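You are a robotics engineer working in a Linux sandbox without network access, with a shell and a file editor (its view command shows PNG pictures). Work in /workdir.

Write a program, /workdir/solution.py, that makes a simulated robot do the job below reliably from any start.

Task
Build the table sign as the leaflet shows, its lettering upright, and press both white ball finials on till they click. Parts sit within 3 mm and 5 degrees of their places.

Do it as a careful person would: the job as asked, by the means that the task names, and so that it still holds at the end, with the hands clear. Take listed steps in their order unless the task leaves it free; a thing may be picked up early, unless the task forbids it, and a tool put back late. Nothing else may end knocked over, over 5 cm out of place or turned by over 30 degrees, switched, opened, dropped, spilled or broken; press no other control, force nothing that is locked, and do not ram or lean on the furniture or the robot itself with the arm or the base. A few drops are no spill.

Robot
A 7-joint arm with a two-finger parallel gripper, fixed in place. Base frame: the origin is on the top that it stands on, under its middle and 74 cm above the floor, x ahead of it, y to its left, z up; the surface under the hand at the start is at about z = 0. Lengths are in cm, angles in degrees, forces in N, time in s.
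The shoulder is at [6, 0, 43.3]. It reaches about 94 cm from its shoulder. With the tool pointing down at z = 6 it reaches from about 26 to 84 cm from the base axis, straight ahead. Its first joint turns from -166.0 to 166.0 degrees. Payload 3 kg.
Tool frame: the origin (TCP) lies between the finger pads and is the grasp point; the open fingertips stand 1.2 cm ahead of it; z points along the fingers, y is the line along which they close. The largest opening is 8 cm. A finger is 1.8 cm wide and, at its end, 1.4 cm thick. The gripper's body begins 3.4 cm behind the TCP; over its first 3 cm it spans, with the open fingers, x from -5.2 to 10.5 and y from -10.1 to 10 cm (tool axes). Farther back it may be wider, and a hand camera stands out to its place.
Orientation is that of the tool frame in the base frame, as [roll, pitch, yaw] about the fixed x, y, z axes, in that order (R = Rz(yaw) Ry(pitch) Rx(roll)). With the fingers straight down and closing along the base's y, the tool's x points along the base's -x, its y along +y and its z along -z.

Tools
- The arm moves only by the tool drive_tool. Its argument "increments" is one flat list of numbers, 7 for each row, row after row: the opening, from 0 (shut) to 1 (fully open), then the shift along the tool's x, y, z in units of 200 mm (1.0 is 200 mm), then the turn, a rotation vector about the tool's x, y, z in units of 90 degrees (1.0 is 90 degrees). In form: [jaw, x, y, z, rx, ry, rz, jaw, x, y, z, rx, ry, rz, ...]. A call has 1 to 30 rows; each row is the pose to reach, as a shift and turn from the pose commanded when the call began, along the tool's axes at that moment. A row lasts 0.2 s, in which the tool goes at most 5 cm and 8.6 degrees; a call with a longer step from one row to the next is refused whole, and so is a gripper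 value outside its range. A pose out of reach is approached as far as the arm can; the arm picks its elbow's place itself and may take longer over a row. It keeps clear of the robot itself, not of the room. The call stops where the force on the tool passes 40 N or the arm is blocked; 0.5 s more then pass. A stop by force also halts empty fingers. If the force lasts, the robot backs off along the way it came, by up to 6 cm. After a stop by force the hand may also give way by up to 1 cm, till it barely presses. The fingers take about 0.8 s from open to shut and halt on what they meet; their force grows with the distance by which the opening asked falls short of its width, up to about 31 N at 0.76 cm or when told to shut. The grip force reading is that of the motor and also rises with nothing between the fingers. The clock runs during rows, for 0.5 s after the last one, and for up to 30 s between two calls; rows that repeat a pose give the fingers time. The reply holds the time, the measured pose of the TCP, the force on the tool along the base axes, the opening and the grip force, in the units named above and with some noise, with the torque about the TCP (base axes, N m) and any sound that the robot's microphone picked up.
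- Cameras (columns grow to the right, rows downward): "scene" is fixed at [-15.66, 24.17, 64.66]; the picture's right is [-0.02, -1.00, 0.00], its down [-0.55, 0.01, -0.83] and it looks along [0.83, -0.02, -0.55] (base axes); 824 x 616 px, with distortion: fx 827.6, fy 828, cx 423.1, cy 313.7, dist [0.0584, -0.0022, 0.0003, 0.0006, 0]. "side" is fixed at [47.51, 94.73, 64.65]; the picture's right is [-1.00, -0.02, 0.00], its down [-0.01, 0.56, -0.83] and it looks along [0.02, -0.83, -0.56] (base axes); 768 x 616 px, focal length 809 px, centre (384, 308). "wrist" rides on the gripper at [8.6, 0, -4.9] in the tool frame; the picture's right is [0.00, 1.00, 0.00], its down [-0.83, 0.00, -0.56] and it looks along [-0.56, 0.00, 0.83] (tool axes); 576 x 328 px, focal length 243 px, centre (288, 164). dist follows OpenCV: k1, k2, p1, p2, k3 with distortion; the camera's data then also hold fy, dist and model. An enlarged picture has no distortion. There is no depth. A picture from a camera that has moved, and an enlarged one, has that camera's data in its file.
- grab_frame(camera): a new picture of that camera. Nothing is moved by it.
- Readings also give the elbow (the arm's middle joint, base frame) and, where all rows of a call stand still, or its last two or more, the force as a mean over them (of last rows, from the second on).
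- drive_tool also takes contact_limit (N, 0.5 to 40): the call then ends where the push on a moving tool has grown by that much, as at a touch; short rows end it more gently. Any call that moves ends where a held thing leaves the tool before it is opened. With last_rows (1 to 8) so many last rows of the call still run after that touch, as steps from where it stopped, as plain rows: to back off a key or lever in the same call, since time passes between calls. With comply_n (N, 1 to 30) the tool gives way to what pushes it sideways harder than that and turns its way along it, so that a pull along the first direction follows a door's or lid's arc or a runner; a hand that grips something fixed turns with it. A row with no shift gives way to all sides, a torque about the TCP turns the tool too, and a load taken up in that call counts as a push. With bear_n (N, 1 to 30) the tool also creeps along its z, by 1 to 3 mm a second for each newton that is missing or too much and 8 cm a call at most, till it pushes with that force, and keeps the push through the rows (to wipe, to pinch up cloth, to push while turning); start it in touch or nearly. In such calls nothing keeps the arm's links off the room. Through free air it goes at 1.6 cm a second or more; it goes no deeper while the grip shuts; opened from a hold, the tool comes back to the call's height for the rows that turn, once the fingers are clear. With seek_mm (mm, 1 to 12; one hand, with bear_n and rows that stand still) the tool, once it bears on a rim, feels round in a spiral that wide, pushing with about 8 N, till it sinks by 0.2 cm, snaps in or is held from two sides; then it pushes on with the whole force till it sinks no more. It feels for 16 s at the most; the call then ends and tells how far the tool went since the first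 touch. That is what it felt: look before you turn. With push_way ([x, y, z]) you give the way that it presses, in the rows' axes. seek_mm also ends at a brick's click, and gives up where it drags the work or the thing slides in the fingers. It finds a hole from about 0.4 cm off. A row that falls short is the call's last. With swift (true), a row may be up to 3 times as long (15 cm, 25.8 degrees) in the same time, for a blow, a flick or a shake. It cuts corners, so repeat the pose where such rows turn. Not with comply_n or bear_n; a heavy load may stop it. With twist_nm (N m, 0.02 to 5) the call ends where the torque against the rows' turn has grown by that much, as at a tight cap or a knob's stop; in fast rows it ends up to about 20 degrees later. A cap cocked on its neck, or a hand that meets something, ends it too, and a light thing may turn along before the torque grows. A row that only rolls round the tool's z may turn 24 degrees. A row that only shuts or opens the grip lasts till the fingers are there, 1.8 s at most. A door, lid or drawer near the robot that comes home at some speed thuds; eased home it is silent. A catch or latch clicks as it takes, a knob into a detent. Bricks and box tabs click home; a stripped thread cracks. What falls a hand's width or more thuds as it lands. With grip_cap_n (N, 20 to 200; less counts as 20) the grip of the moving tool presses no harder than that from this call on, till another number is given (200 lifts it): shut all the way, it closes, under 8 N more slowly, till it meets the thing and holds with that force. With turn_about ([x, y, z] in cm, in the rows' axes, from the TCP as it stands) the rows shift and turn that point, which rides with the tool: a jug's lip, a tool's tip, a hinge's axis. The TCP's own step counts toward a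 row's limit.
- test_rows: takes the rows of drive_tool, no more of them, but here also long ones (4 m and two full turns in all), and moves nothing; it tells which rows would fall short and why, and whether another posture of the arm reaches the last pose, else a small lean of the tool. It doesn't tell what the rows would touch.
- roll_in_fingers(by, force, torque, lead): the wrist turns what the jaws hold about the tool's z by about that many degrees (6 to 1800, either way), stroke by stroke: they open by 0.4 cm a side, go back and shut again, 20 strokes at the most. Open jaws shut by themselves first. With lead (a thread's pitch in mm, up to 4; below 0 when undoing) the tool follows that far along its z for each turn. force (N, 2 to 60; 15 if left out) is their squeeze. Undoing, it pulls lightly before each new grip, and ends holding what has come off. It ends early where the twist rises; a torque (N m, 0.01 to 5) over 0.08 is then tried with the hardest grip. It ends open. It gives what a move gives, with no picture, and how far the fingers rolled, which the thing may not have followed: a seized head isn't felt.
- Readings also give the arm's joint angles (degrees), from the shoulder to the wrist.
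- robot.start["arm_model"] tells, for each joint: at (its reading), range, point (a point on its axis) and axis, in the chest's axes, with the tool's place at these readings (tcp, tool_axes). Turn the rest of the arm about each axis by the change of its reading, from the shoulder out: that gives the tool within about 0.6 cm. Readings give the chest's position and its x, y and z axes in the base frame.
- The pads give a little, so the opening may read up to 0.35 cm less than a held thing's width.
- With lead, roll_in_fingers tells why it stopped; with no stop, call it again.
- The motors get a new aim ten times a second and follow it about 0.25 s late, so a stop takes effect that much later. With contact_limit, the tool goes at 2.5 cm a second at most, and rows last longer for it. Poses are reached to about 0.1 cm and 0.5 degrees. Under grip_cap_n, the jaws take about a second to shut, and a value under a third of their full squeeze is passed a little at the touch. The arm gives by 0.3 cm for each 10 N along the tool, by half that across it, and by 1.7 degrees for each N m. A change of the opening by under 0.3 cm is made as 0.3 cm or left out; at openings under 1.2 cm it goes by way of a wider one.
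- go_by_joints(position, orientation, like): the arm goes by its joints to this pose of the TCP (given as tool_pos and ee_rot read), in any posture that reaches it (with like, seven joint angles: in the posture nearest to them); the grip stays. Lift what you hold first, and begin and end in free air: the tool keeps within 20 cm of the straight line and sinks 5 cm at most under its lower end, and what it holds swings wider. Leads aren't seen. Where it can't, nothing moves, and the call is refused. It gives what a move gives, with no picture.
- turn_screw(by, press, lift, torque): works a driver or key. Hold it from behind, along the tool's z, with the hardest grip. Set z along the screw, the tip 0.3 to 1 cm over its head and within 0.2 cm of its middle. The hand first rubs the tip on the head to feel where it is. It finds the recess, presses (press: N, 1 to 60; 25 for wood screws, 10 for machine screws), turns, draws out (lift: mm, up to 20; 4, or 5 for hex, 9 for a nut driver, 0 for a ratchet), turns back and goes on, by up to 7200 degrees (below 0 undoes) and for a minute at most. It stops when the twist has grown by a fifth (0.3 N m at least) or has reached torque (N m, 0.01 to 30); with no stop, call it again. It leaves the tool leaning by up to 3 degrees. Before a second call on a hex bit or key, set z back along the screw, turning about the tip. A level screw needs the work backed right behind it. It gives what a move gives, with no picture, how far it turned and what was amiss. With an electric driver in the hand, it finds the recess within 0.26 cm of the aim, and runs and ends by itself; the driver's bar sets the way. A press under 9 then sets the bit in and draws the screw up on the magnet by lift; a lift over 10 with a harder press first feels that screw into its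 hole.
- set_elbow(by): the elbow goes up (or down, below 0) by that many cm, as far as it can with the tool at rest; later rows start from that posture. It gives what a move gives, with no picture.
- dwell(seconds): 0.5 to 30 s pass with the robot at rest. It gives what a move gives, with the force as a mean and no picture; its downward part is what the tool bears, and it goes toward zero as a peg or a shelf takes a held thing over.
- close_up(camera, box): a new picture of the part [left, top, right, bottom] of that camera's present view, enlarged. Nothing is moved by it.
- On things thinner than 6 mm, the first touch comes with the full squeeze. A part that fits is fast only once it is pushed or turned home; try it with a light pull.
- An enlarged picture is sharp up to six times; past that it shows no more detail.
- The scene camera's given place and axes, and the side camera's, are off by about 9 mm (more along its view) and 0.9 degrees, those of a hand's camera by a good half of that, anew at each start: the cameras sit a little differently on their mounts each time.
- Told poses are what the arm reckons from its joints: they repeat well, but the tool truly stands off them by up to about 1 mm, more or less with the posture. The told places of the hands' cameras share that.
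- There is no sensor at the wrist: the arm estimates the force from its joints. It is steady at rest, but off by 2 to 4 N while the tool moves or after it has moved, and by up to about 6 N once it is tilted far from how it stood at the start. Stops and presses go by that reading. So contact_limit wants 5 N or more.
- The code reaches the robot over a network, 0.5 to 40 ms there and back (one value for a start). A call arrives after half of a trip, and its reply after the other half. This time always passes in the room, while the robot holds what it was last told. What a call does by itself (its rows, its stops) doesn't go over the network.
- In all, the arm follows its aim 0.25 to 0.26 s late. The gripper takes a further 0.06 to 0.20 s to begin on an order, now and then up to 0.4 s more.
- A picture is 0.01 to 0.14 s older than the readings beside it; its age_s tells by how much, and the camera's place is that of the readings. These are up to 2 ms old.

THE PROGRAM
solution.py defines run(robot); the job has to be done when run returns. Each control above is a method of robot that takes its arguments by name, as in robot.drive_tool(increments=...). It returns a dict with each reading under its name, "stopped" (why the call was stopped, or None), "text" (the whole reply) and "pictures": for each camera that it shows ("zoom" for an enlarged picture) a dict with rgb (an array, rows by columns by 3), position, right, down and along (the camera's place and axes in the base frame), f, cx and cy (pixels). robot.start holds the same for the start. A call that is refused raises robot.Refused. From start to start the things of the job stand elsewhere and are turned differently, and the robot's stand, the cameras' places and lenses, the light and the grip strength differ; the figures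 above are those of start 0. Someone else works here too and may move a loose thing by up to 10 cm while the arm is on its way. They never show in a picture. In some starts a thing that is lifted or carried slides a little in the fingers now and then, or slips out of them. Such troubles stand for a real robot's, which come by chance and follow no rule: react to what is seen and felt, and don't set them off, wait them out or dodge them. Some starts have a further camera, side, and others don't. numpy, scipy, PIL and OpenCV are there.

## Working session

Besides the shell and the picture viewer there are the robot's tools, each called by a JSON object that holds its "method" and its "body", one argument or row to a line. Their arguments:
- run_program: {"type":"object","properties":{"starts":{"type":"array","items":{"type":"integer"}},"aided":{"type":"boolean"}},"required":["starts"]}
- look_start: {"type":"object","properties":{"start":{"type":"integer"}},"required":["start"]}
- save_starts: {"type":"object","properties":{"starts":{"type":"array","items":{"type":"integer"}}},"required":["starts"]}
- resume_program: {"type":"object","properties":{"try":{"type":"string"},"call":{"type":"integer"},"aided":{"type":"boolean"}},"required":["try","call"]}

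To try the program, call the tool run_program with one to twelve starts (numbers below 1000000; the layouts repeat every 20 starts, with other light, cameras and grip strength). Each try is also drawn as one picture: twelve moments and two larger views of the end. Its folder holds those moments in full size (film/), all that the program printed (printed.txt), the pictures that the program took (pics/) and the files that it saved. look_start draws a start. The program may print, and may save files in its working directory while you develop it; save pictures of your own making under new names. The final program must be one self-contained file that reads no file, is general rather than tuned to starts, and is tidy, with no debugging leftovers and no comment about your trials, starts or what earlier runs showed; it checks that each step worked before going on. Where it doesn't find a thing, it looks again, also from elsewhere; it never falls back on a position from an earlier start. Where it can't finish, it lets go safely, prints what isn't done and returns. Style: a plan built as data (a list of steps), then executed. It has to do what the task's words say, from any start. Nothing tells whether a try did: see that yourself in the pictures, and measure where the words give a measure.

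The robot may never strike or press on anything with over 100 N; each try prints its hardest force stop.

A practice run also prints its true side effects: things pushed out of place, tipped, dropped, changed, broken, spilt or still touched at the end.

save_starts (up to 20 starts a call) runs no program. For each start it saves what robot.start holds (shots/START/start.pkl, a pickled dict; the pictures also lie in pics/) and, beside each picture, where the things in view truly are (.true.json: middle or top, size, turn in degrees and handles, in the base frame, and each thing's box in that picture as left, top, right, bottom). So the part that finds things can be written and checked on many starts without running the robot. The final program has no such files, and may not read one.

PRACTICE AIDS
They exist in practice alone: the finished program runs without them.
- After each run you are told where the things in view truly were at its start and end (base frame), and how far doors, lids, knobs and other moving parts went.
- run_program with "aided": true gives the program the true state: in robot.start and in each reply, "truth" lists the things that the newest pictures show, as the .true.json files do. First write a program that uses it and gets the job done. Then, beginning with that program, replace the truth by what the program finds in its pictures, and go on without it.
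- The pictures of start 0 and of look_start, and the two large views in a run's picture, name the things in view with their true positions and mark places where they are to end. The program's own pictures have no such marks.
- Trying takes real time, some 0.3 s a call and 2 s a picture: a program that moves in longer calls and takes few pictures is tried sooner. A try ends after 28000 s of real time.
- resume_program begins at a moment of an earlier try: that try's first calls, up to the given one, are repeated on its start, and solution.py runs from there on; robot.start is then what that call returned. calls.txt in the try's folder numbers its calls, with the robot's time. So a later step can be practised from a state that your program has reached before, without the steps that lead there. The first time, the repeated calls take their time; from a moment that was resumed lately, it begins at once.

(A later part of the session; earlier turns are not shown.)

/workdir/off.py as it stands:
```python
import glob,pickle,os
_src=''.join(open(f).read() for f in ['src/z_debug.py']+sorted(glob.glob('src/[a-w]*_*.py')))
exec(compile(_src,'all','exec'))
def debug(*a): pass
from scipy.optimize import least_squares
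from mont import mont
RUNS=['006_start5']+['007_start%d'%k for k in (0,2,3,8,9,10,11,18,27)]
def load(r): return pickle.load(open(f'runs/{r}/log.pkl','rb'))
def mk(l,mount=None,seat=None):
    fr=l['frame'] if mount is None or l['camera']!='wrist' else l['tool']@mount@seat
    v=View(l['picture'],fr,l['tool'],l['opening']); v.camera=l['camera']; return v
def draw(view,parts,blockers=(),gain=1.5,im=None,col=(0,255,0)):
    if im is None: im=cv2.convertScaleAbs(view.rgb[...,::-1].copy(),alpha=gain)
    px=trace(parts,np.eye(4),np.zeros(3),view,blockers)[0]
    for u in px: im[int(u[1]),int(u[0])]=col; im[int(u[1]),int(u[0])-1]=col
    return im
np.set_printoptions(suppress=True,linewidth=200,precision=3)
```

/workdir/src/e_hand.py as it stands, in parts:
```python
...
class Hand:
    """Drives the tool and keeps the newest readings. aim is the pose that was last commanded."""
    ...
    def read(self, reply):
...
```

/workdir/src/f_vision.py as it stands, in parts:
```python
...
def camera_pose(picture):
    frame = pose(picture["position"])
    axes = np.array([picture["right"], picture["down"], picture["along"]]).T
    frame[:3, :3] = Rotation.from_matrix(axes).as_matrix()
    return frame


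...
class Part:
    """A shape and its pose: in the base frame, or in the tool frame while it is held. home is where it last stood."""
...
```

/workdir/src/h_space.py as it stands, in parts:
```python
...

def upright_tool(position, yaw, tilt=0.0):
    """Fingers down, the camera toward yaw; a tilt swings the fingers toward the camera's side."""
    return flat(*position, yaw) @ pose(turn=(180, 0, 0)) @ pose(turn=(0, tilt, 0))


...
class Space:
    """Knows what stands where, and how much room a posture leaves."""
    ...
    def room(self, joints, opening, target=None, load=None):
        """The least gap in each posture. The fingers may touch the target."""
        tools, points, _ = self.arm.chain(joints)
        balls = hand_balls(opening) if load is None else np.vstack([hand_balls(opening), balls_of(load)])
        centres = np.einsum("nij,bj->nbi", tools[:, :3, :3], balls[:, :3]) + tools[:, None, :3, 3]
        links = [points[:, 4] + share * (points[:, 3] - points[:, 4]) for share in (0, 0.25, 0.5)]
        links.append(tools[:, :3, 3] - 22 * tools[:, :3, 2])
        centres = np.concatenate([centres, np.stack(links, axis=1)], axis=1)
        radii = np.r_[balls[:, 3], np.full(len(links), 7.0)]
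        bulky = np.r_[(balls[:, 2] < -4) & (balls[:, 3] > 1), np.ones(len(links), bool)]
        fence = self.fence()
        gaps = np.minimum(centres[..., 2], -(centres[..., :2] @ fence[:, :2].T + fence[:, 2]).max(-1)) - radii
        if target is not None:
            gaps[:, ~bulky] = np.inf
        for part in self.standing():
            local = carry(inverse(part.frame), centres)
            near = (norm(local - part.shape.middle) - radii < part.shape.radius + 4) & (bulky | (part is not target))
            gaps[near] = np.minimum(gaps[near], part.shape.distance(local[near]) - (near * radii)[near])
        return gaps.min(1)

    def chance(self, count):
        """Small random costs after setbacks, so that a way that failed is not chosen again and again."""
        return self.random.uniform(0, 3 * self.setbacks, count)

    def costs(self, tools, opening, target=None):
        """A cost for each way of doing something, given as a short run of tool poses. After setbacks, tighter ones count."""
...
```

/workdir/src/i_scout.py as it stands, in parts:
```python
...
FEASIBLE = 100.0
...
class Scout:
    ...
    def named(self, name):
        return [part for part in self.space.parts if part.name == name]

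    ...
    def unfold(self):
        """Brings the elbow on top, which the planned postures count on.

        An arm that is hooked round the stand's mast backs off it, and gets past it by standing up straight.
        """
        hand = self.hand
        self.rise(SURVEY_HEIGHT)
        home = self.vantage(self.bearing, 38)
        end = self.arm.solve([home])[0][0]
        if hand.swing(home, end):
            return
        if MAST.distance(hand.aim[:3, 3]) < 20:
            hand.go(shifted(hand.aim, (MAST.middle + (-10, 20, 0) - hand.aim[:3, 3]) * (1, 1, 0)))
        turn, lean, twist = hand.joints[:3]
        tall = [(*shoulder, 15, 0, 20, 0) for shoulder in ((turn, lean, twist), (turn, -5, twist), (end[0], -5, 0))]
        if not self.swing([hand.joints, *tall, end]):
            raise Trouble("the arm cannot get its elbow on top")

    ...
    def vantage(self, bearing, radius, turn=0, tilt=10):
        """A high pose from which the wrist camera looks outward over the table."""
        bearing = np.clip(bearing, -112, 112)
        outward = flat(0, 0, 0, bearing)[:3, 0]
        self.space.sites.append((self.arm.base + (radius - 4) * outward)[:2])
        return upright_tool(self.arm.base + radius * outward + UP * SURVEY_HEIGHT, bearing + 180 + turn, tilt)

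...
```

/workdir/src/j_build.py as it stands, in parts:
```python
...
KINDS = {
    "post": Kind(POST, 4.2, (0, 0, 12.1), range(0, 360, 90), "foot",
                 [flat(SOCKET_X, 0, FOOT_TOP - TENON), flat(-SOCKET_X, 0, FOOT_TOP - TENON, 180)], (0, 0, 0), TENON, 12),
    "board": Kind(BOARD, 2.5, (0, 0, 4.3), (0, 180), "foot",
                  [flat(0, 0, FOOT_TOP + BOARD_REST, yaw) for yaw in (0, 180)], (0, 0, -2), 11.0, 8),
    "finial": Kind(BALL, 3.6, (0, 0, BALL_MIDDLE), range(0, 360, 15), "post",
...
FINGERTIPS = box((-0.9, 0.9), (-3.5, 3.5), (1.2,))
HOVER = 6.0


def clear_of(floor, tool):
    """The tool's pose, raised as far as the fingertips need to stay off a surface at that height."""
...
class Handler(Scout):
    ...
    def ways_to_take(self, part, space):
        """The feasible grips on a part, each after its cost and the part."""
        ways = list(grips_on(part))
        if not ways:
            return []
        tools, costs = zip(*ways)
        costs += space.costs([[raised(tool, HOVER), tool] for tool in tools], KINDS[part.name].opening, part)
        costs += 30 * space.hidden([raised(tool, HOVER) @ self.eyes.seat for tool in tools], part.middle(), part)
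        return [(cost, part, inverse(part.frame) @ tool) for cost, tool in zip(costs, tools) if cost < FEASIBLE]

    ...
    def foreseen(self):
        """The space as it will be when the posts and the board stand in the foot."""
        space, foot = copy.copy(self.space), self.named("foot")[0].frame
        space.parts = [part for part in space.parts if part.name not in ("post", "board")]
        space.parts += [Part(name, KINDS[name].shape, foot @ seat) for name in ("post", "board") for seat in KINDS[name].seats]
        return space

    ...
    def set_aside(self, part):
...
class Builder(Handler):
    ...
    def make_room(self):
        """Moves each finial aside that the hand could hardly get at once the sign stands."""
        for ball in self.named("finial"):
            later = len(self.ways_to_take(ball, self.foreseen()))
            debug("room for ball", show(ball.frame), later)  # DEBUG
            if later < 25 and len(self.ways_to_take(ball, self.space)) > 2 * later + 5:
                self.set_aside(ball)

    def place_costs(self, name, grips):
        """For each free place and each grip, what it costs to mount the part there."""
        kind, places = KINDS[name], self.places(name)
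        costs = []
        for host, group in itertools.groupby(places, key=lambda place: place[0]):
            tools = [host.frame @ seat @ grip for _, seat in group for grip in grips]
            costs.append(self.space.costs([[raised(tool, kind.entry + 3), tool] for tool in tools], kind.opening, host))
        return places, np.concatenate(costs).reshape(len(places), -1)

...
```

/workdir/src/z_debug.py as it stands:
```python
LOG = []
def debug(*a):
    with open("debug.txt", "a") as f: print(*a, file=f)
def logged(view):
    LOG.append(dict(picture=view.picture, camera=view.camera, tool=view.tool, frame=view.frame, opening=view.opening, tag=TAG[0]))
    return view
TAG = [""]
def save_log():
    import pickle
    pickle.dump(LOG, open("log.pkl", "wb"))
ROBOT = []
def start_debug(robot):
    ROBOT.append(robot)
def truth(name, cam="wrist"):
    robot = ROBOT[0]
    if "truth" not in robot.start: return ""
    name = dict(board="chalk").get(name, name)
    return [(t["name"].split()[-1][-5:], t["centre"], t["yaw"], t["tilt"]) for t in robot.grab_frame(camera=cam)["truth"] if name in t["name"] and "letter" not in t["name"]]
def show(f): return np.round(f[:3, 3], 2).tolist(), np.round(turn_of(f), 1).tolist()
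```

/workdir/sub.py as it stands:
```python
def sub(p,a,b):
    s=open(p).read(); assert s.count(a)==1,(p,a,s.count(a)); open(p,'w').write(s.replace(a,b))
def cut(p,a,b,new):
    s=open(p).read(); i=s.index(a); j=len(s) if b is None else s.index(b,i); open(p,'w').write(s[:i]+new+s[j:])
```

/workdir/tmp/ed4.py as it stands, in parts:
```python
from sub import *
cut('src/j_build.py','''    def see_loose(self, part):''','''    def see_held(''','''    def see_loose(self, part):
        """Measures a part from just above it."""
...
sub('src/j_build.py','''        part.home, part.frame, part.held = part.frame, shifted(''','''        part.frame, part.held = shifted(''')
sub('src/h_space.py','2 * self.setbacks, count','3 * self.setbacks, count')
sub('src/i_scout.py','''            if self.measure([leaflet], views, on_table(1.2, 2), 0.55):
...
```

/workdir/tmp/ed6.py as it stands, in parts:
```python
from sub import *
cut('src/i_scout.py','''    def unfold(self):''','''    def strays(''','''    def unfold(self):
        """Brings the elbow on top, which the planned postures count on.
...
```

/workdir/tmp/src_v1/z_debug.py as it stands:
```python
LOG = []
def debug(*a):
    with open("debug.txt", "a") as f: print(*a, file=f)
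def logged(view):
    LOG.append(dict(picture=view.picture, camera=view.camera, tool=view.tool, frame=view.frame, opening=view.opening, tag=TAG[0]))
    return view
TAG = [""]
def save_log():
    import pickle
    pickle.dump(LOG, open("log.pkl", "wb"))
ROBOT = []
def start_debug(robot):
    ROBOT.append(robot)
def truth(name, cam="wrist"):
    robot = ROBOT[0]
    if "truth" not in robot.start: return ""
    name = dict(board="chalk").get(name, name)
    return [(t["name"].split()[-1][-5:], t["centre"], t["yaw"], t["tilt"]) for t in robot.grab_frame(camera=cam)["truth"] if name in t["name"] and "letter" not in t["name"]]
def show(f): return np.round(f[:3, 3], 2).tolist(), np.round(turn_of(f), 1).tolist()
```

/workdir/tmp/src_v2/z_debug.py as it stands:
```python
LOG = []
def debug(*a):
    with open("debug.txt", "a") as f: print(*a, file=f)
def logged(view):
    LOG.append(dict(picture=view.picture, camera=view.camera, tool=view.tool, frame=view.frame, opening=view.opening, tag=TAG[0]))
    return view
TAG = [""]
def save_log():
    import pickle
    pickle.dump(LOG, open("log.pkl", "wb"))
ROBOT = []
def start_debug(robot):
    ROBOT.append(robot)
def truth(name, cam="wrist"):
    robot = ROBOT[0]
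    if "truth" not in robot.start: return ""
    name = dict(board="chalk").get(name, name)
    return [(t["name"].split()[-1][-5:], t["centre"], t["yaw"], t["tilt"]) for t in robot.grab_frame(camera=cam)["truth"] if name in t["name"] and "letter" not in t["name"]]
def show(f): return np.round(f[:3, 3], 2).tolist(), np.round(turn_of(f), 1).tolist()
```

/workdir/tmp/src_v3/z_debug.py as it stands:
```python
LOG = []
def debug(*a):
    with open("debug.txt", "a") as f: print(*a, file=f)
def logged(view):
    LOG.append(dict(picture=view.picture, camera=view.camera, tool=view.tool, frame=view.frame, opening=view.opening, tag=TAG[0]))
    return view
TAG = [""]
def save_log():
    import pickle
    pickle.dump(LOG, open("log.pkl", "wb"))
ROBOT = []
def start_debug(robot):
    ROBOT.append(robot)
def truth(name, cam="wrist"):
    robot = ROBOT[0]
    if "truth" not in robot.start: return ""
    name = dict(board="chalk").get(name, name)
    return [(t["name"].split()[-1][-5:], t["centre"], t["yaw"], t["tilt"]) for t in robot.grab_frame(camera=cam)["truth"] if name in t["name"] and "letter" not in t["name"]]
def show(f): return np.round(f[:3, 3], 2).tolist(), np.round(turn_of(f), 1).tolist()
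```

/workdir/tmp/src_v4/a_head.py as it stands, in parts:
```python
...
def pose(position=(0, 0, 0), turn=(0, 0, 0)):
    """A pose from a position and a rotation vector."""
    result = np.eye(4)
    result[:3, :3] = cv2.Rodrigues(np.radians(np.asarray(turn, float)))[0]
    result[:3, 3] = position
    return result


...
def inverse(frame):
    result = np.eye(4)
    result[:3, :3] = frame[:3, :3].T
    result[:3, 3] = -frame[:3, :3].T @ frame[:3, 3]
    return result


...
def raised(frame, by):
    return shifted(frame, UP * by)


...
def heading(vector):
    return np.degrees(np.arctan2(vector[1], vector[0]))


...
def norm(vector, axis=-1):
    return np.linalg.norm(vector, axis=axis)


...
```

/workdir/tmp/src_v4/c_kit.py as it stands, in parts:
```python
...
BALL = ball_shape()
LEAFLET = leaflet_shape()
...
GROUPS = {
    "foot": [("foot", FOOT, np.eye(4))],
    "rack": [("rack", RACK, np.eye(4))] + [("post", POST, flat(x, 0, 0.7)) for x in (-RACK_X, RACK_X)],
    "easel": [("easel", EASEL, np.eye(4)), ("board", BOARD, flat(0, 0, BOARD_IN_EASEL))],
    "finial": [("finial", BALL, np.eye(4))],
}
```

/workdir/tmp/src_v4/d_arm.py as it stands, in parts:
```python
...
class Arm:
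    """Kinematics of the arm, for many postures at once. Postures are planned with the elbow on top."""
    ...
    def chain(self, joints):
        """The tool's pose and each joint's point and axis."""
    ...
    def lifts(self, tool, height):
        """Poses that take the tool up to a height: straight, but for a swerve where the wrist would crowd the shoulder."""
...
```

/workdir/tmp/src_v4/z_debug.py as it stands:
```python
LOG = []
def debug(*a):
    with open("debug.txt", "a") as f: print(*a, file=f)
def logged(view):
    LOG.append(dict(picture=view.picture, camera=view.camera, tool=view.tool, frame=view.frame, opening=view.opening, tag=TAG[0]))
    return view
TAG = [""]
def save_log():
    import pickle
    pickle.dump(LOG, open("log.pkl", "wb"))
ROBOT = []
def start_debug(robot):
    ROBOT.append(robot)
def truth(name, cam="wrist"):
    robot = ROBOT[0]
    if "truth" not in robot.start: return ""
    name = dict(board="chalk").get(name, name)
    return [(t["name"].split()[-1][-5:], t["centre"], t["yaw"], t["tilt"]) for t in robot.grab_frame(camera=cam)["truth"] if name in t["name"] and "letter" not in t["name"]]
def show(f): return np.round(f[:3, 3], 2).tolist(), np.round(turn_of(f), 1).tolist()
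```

```bash
cd /workdir; d=$(ls -d runs/*_start214 | tail -1); tail -n +5 $d/debug.txt | cut -c1-250
```

```text
   t 3.9 p [-8.35, 32.53, 42.02] F [0.0, -0.9, -0.6] w 8.01 q [52, -58, 53, 150, 44, 79, 76] 
REFUSED [14. 37. 42.] [ 78. -23.   0. 142.   0.  70.   0.] it found no way there; nothing moved
   t 5.6 p [-24.99, 38.48, 42.0] F [-0.7, -0.4, 0.4] w 8.01 q [40, -51, 74, 126, 49, 79, 93] 
   t 7.1 p [-41.88, 41.63, 62.97] F [-0.7, -0.4, -0.8] w 8.01 q [40, -49, 75, 98, 35, 63, 70] 
   t 9.4 p [-57.26, 28.45, 85.85] F [-1.6, -0.2, -0.4] w 8.01 q [40, -50, 74, 71, 24, 49, 47] 
   t 10.9 p [-63.52, 0.39, 102.35] F [-0.8, 0.7, -1.1] w 8.01 q [40, -51, 73, 43, 14, 35, 22] 
   t 13.2 p [-56.27, -33.26, 105.38] F [-2.5, 2.8, -2.8] w 8.01 q [39, -51, 70, 15, 6, 20, -1] 
   t 15.3 p [-33.71, -14.55, 127.28] F [-2.0, 2.3, -1.3] w 8.01 q [39, -29, 67, 15, 9, 20, -2] 
   t 16.7 p [-6.31, 8.34, 136.08] F [-2.9, 1.6, -2.8] w 8.01 q [34, -5, 77, 14, 3, 20, 0] 
   t 18.3 p [-2.13, 8.01, 136.56] F [-2.3, 2.4, -2.7] w 8.01 q [44, -5, 54, 14, 4, 20, 0] 
   t 19.8 p [2.55, 7.4, 136.86] F [-2.2, 1.6, -2.0] w 8.01 q [63, -4, 28, 14, -2, 21, 1] 
   t 21.9 p [7.39, 6.58, 137.07] F [-0.9, 2.2, -2.2] w 8.01 q [61, -5, 8, 15, 11, 20, -2] 
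   t 23.4 p [12.42, 30.28, 130.25] F [-0.3, 1.6, -2.7] w 8.01 q [73, -8, 3, 40, 2, 30, -1] 
   t 24.8 p [16.14, 47.75, 112.65] F [0.9, 0.2, -0.9] w 8.01 q [71, -12, 5, 66, 3, 40, -1] 
   t 26.3 p [17.71, 55.3, 88.4] F [0.8, -2.6, -1.3] w 8.01 q [73, -16, 4, 92, 2, 50, -1] 
   t 27.7 p [16.87, 51.38, 63.08] F [-0.1, -0.5, 0.4] w 8.01 q [80, -19, -1, 117, -1, 60, 1] 
   t 29.1 p [13.92, 37.16, 41.95] F [-0.6, -0.4, -0.1] w 8.01 q [77, -23, 1, 142, 0, 70, 0] 
```

```bash
cd /workdir; cat > tmp/ed7.py <<'EOF'
from sub import *
sub('src/i_scout.py','''        tall = [(*shoulder, 15, 0, 20, 0) for shoulder in ((turn, lean, twist), (turn, -5, twist), (end[0], -5, 0))]
''','''        tall = [(*upper, 0, 20, 0) for upper in ((turn, lean, twist, 45), (turn, -5, twist, 15), (end[0], -5, 0, 15))]
''')
EOF
PYTHONPATH=. python3 tmp/ed7.py; ./build.sh; grep "room for ball" runs/029_start222/debug.txt;  awk '/===== put the second finial/{f=1} f' runs/029_start222/debug.txt | grep -E "best grip|route|TROUBLE|stopped|reach|BY J" | cut -c1-250 | uniq | head -70
```

```text
room for ball ([26.73, -10.65, -0.0], [-0.0, 0.0, 0.0]) 137
room for ball ([10.93, -29.21, -0.0], [-0.0, 0.0, -0.0]) 401
best grip finial 26.3 ([-0.0, -0.0, 1.97], [-152.9, -64.7, -24.3])
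route level 36 lack 0.7 gap 0.5 [[-24.0, 23.0, -2.0, 162.0, 106.0, 22.0, 2.0]]
TROUBLE there is no free way for the arm  
best grip finial 28.0 ([-0.0, -0.0, 1.97], [-152.9, -64.7, -24.3])
route level 36 lack 0.7 gap 0.5 [[-24.0, 23.0, -2.0, 162.0, 106.0, 22.0, 2.0]]
TROUBLE there is no free way for the arm  
best grip finial 30.2 ([-0.0, -0.0, 1.75], [88.3, -115.0, 32.1])
route level 36 lack 2.0 gap -1.1 [[-16.0, 26.0, 4.0, 162.0, -95.0, 42.0, 11.0]]
TROUBLE there is no free way for the arm  
best grip finial 32.7 ([-0.0, -0.0, 1.97], [-63.3, 149.7, 17.5])
route level 36 lack 0.7 gap 0.5 [[-24.0, 23.0, -2.0, 162.0, 106.0, 22.0, -178.0]]
TROUBLE there is no free way for the arm  
best grip finial 32.7 ([-0.0, -0.0, 1.97], [-152.9, -64.7, -24.3])
route level 36 lack 0.7 gap 0.5 [[-24.0, 23.0, -2.0, 162.0, 106.0, 22.0, 2.0]]
TROUBLE there is no free way for the arm  
best grip finial 32.9 ([-0.0, -0.0, 2.0], [-78.7, 132.7, 26.5])
route level 20 lack -0.0 gap -0.3 [[-33.0, 23.0, -1.0, 162.0, 84.0, 30.0, -180.0]]
   t 967.0 p [31.96, -13.35, 18.49] F [2.4, -1.3, 3.5] w 3.55 q [-4, -1, -33, 165, 53, 37, -147] ['stops so far: 1, the hardest at 40 N', 'stopped in row 4: the force on the tool passed its limit at 40 N (the readings are from after the stop); the co
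TROUBLE the arm met something on its way  
best grip finial 31.0 ([-0.0, -0.0, 2.0], [-78.7, 132.7, 26.5])
route level 20 lack -0.0 gap -0.3 [[-33.0, 23.0, -1.0, 162.0, 84.0, 30.0, -180.0]]
   t 978.9 p [31.89, -13.39, 18.5] F [2.4, -1.2, 2.3] w 3.55 q [-4, -1, -33, 165, 52, 37, -146] ['stops so far: 2, the hardest at 40 N', 'stopped in row 4: the force on the tool passed its limit at 40 N (the readings are from after the stop); the com
TROUBLE the arm met something on its way  
best grip finial 31.5 ([-0.0, -0.0, 1.74], [93.9, -122.4, 25.2])
route level 36 lack 0.6 gap -0.5 [[-24.0, 23.0, 3.0, 162.0, -105.0, 32.0, 11.0]]
TROUBLE there is no free way for the arm  
best grip finial 34.5 ([-0.0, -0.0, 1.74], [93.9, -122.4, 25.2])
route level 36 lack 0.6 gap -0.5 [[-24.0, 23.0, 3.0, 162.0, -105.0, 32.0, 11.0]]
TROUBLE there is no free way for the arm  
best grip finial 31.7 ([-0.0, -0.0, 2.0], [-78.7, 132.7, 26.5])
route level 20 lack -0.0 gap -0.3 [[-33.0, 23.0, -1.0, 162.0, 84.0, 30.0, -180.0]]
   t 1026.8 p [31.98, -13.42, 18.55] F [1.9, -1.9, 0.9] w 3.58 q [-5, -1, -32, 165, 52, 38, -146] ['stops so far: 3, the hardest at 40 N', 'stopped in row 4: the force on the tool passed its limit at 40 N (the readings are from after the stop); the c
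TROUBLE the arm met something on its way  
```

```bash
cd /workdir; cat > lay.py <<'EOF'
exec(open('off.py').read())
import re,ast
def parse(d):
    parts={}; L=[]; balls=[]; sites=[]
    for l in open(d+'/debug.txt'):
        if l.startswith('===== keep'): break
        m=re.match(r"fit (\[.*?\])  q ([\d.]+) .* -> (\(.*\)) n(\d+)",l)
        if not m: continue
        n=ast.literal_eval(m[1])[0]; q=float(m[2]); f=pose(*ast.literal_eval(m[3]))
        if n in('foot','rack','easel') and q>=0.7 and n not in parts: parts[n]=f
        if n=='leaflet' and q>=0.55 and all(norm((f-g)[:2,3])>20 for g in L): L.append(f)
        if n=='finial' and q>=0.7: balls.append(f)
    return parts,L,balls[:2]
class Fake(Builder):
    def __init__(self,d):
        s=pickle.load(open('shots/0/start.pkl','rb'))
        self.arm=Arm(s); self.space=Space(self.arm); self.missing=[]
        class E: pass
        self.eyes=E(); self.eyes.seat=inverse(Hand.__new__(Hand).__class__ and (lambda h:(h.read(s),h.tool)[1])(type('H',(Hand,),dict(__init__=lambda x:setattr(x,'clicks',0)))()))@camera_pose(s['pictures']['wrist'])
        parts,L,balls=parse(d)
        for n,f in parts.items():
            self.space.parts+=[Part(a,b,f@c) for a,b,c in GROUPS[n]]; self.space.sites.append(f[:2,3])
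        self.space.parts+=[Part('leaflet',LEAFLET,f) for f in L]+[Part('finial',BALL,f) for f in balls]
        self.space.sites+=[f[:2,3] for f in balls]
        self.bearing=heading(parts['foot'][:3,3]-self.arm.base)
        for a in (0,-28,28): self.vantage(self.bearing+a,38)
LAY={k%20:d for d in sorted(glob.glob('runs/018_start*')+glob.glob('runs/021_start*')+glob.glob('runs/02[89]_start*')) for k in [int(d.split('start')[1])] if '===== keep' in open(d+'/debug.txt').read()}
EOF
cat > tmp/t.py <<'EOF'
exec(open('lay.py').read())
s=pickle.load(open('shots/337/start.pkl','rb')); a=Arm(s); print(a.chain(np.array([s['joint angles']]))[2][0][5], sorted(LAY))
import time
for k in sorted(LAY):
    b=Fake(LAY[k]); out=[]
    for ball in b.named('finial'):
        t=time.time(); now=b.ways_to_take(ball,b.space); later=b.ways_to_take(ball,b.foreseen())
        out.append('r%2.0f now %4.1f/%3d later %4.1f/%3d'%(norm(ball.frame[:2,3]-(6,0)),min([w[0] for w in now],default=99),len(now),min([w[0] for w in later],default=99),len(later)))
    print(k,*out,'%.1f'%(time.time()-t),sep=' | ')
EOF
python3 tmp/t.py
```

```text
[-0.96   0.279  0.003] [0, 1, 2, 3, 4, 5, 6, 7, 8, 9, 10, 11, 12, 13, 14, 15, 16, 17, 18, 19]
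0 | r38 now  3.5/657 later  4.8/616 | r68 now  0.9/253 later  0.1/486 | 6.9
1 | r44 now  4.7/253 later  8.4/239 | r41 now  3.4/600 later  3.4/577 | 4.8
2 | r23 now 11.7/418 later 26.0/144 | r30 now 11.5/144 later  9.1/413 | 5.0
3 | r42 now  3.4/590 later  3.4/634 | r50 now  1.0/448 later  1.1/530 | 4.7
4 | r39 now 14.0/ 59 later  8.2/330 | r70 now  9.6/ 40 later  1.4/171 | 5.6
5 | r36 now 10.1/329 later  4.7/594 | r71 now  7.3/ 49 later  2.8/ 95 | 5.8
6 | r32 now  8.5/ 82 later 19.8/  9 | r39 now  8.7/ 42 later  8.7/146 | 6.2
7 | r29 now  6.2/680 later  6.2/691 | r52 now  0.9/614 later  1.3/544 | 4.6
8 | r21 now 23.9/ 42 later 15.1/327 | r30 now  8.2/ 21 later  7.6/147 | 5.5
9 | r42 now 10.4/ 41 later 10.4/ 37 | r24 now 10.8/497 later 21.1/244 | 5.3
10 | r59 now 20.4/ 14 later  4.6/161 | r46 now 11.7/ 74 later 11.7/ 89 | 4.8
11 | r44 now  2.8/659 later  2.8/651 | r49 now  1.3/151 later  1.3/482 | 5.4
12 | r69 now  0.9/323 later  0.1/562 | r42 now  3.7/440 later  3.7/538 | 4.6
13 | r69 now 46.3/  4 later  3.1/ 58 | r55 now  0.9/635 later  0.9/597 | 4.5
14 | r55 now  0.9/619 later  0.9/546 | r80 now 99.0/  0 later 17.6/  6 | 4.2
15 | r53 now  1.0/423 later  3.7/113 | r45 now  3.9/433 later  4.0/120 | 5.2
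16 | r47 now  1.8/621 later  4.1/416 | r61 now  0.3/619 later  0.3/601 | 4.2
17 | r42 now  8.3/112 later  4.2/520 | r56 now  0.9/602 later  0.9/364 | 5.7
18 | r39 now  7.8/285 later  6.2/382 | r41 now 13.7/ 54 later  7.4/312 | 5.4
19 | r40 now 99.0/  0 later 47.4/  1 | r63 now  0.1/434 later  0.1/478 | 4.3
```

```bash
cd /workdir; cat > tmp/ed8.py <<'EOF'
from sub import *
sub('src/h_space.py','''        tools, points, _ = self.arm.chain(joints)
''','''        tools, points, axes = self.arm.chain(joints)
''')
sub('src/h_space.py','''        links = [points[:, 4] + share * (points[:, 3] - points[:, 4]) for share in (0, 0.25, 0.5)]
        links.append(tools[:, :3, 3] - 22 * tools[:, :3, 2])
''','''        forearm = [(0, 0), (0.25, 0), (0.5, 0), (0, 6), (0.2, 5)]
        links = [points[:, 4] + share * (points[:, 3] - points[:, 4]) + bow * axes[:, 5] for share, bow in forearm]
        links.append(tools[:, :3, 3] - 22 * tools[:, :3, 2])
''')
sub('src/h_space.py','''    def chance(self, count):''','''    def descent(self, tool):
        """The poses on the way down to a low pose."""
        above = raised(tool, HOVER)
        return [*self.arm.lifts(above, above[2, 3] + 14)[1::-1], above, tool]

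    def chance(self, count):''')
sub('src/h_space.py','''def upright_tool(''','''HOVER = 6.0


def upright_tool(''')
sub('src/j_build.py','''HOVER = 6.0
''','')
sub('src/j_build.py','''space.costs([[raised(tool, HOVER), tool] for tool in tools], KINDS[part.name].opening, part)''','''space.costs(list(map(space.descent, tools)), KINDS[part.name].opening, part)''')
cut('src/j_build.py','''        for ball in self.named("finial"):
            later =''','''    def place_costs(''','''        for ball in self.named("finial"):
            now, later = (min((way[0] for way in self.ways_to_take(ball, space)), default=FEASIBLE)
                          for space in (self.space, self.foreseen()))
            debug("room for ball", show(ball.frame), now, later)  # DEBUG
            if later > max(15, now + 5):
                self.set_aside(ball)

''')
EOF
PYTHONPATH=. python3 tmp/ed8.py; python3 tmp/t.py
```

```text
[-0.96   0.279  0.003] [0, 1, 2, 3, 4, 5, 6, 7, 8, 9, 10, 11, 12, 13, 14, 15, 16, 17, 18, 19]
0 | r38 now  3.5/498 later  4.8/457 | r68 now  0.9/244 later  1.1/387 | 8.5
1 | r44 now  4.7/232 later  8.4/202 | r41 now  3.4/526 later  3.4/503 | 7.4
2 | r23 now 11.8/154 later 25.9/ 34 | r30 now 11.5/ 84 later  9.1/246 | 8.0
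3 | r42 now  3.4/528 later  3.4/572 | r50 now  1.0/428 later  1.0/508 | 8.1
4 | r39 now 13.8/ 48 later  8.1/253 | r70 now  9.5/ 41 later  1.4/169 | 9.6
5 | r36 now 10.1/212 later  4.7/425 | r71 now  7.3/ 45 later  2.8/ 91 | 9.7
6 | r32 now  8.5/ 68 later 22.5/  5 | r39 now  8.7/ 36 later  8.7/105 | 9.7
7 | r29 now  6.2/485 later  6.2/496 | r52 now  0.9/593 later  1.3/523 | 8.1
8 | r21 now 23.8/  9 later 15.1/ 43 | r30 now  8.2/ 20 later  7.6/ 86 | 8.8
9 | r42 now 10.4/ 34 later 10.4/ 37 | r24 now 10.9/247 later 22.4/ 85 | 10.0
10 | r59 now 20.4/ 14 later  4.6/119 | r46 now 11.5/ 56 later 11.5/ 71 | 8.6
11 | r44 now  2.8/597 later  2.8/589 | r49 now  1.3/151 later  1.3/450 | 9.0
12 | r69 now  0.9/312 later  0.9/412 | r42 now  3.7/391 later  3.7/483 | 8.2
13 | r69 now 46.4/  4 later  3.1/ 58 | r55 now  0.9/619 later  0.9/577 | 8.3
14 | r55 now  0.9/597 later  0.9/487 | r80 now 99.0/  0 later 17.6/  6 | 7.1
15 | r53 now  1.0/413 later  4.9/104 | r45 now  3.9/377 later  4.0/107 | 9.6
16 | r47 now  1.8/579 later  4.1/380 | r61 now  0.3/607 later  0.3/587 | 8.4
17 | r42 now  8.3/101 later  4.2/463 | r56 now  0.9/592 later  1.5/354 | 10.6
18 | r39 now  7.7/217 later  6.2/306 | r41 now 13.8/ 44 later  7.3/287 | 8.8
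19 | r40 now 99.0/  0 later 47.1/  1 | r63 now  0.1/427 later  0.1/475 | 8.1
```

```bash
cd /workdir; ls; wc -l src/*.py; cat build.sh; ls runs | tail -30
```

```text
__pycache__
acc.py
acc2.py
bd.py
build.sh
chk.py
dbg.sh
e1.py
ev.py
fb.py
fb2.py
fb3.py
fb4.py
fm.py
fm2.py
fm3.py
lay.py
lv.py
m1.py
m2.py
m3.py
m4.py
meas.py
mont.py
off.py
pf.py
pics
res.py
runs
s10.py
s11.py
s12.py
s13.py
s14.py
s15.py
s16.py
s17.py
s2.py
s3.py
s4.py
s5.py
s6.py
s7.py
s8.py
s9.py
sh.sh
shots
solution.py
src
st1.py
st2.py
start0
sub.py
t1.py
t10.py
t11.py
t12.py
t13.py
t14.py
t15.py
t2.py
t3.py
t4.py
t5.py
t6.py
t7.py
t8.py
t9.py
tmp
x1.py
x2.py
x3.py
x4.py
x5.py
x6.py
x7.py
x8.py
x9.py
xlib.py
y1.py
y2.py
y3.py
y4.py
y5.py
   86 src/a_head.py
   86 src/b_shape.py
  113 src/c_kit.py
   96 src/d_arm.py
   71 src/e_hand.py
  224 src/f_vision.py
  146 src/fa_spot.py
   43 src/g_eyes.py
  140 src/h_space.py
  344 src/i_scout.py
  448 src/j_build.py
   19 src/z_debug.py
 1816 total
#!/bin/bash
cd /workdir; cat src/z_debug.py $(LC_ALL=C ls src/[a-w]*_*.py) > solution.py; python3 -m py_compile solution.py && python3 -c "exec(open('solution.py').read())"
028_start205
028_start206
028_start207
028_start208
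028_start209
028_start210
028_start211
029_start212
029_start213
029_start214
029_start215
029_start216
029_start217
029_start218
029_start219
029_start222
029_start225
029_start228
029_start231
030_start214
034_start214
034_start337
034_start403
034_start432
034_start457
034_start471
034_start485
035_start214
035_start432
035_start457
```

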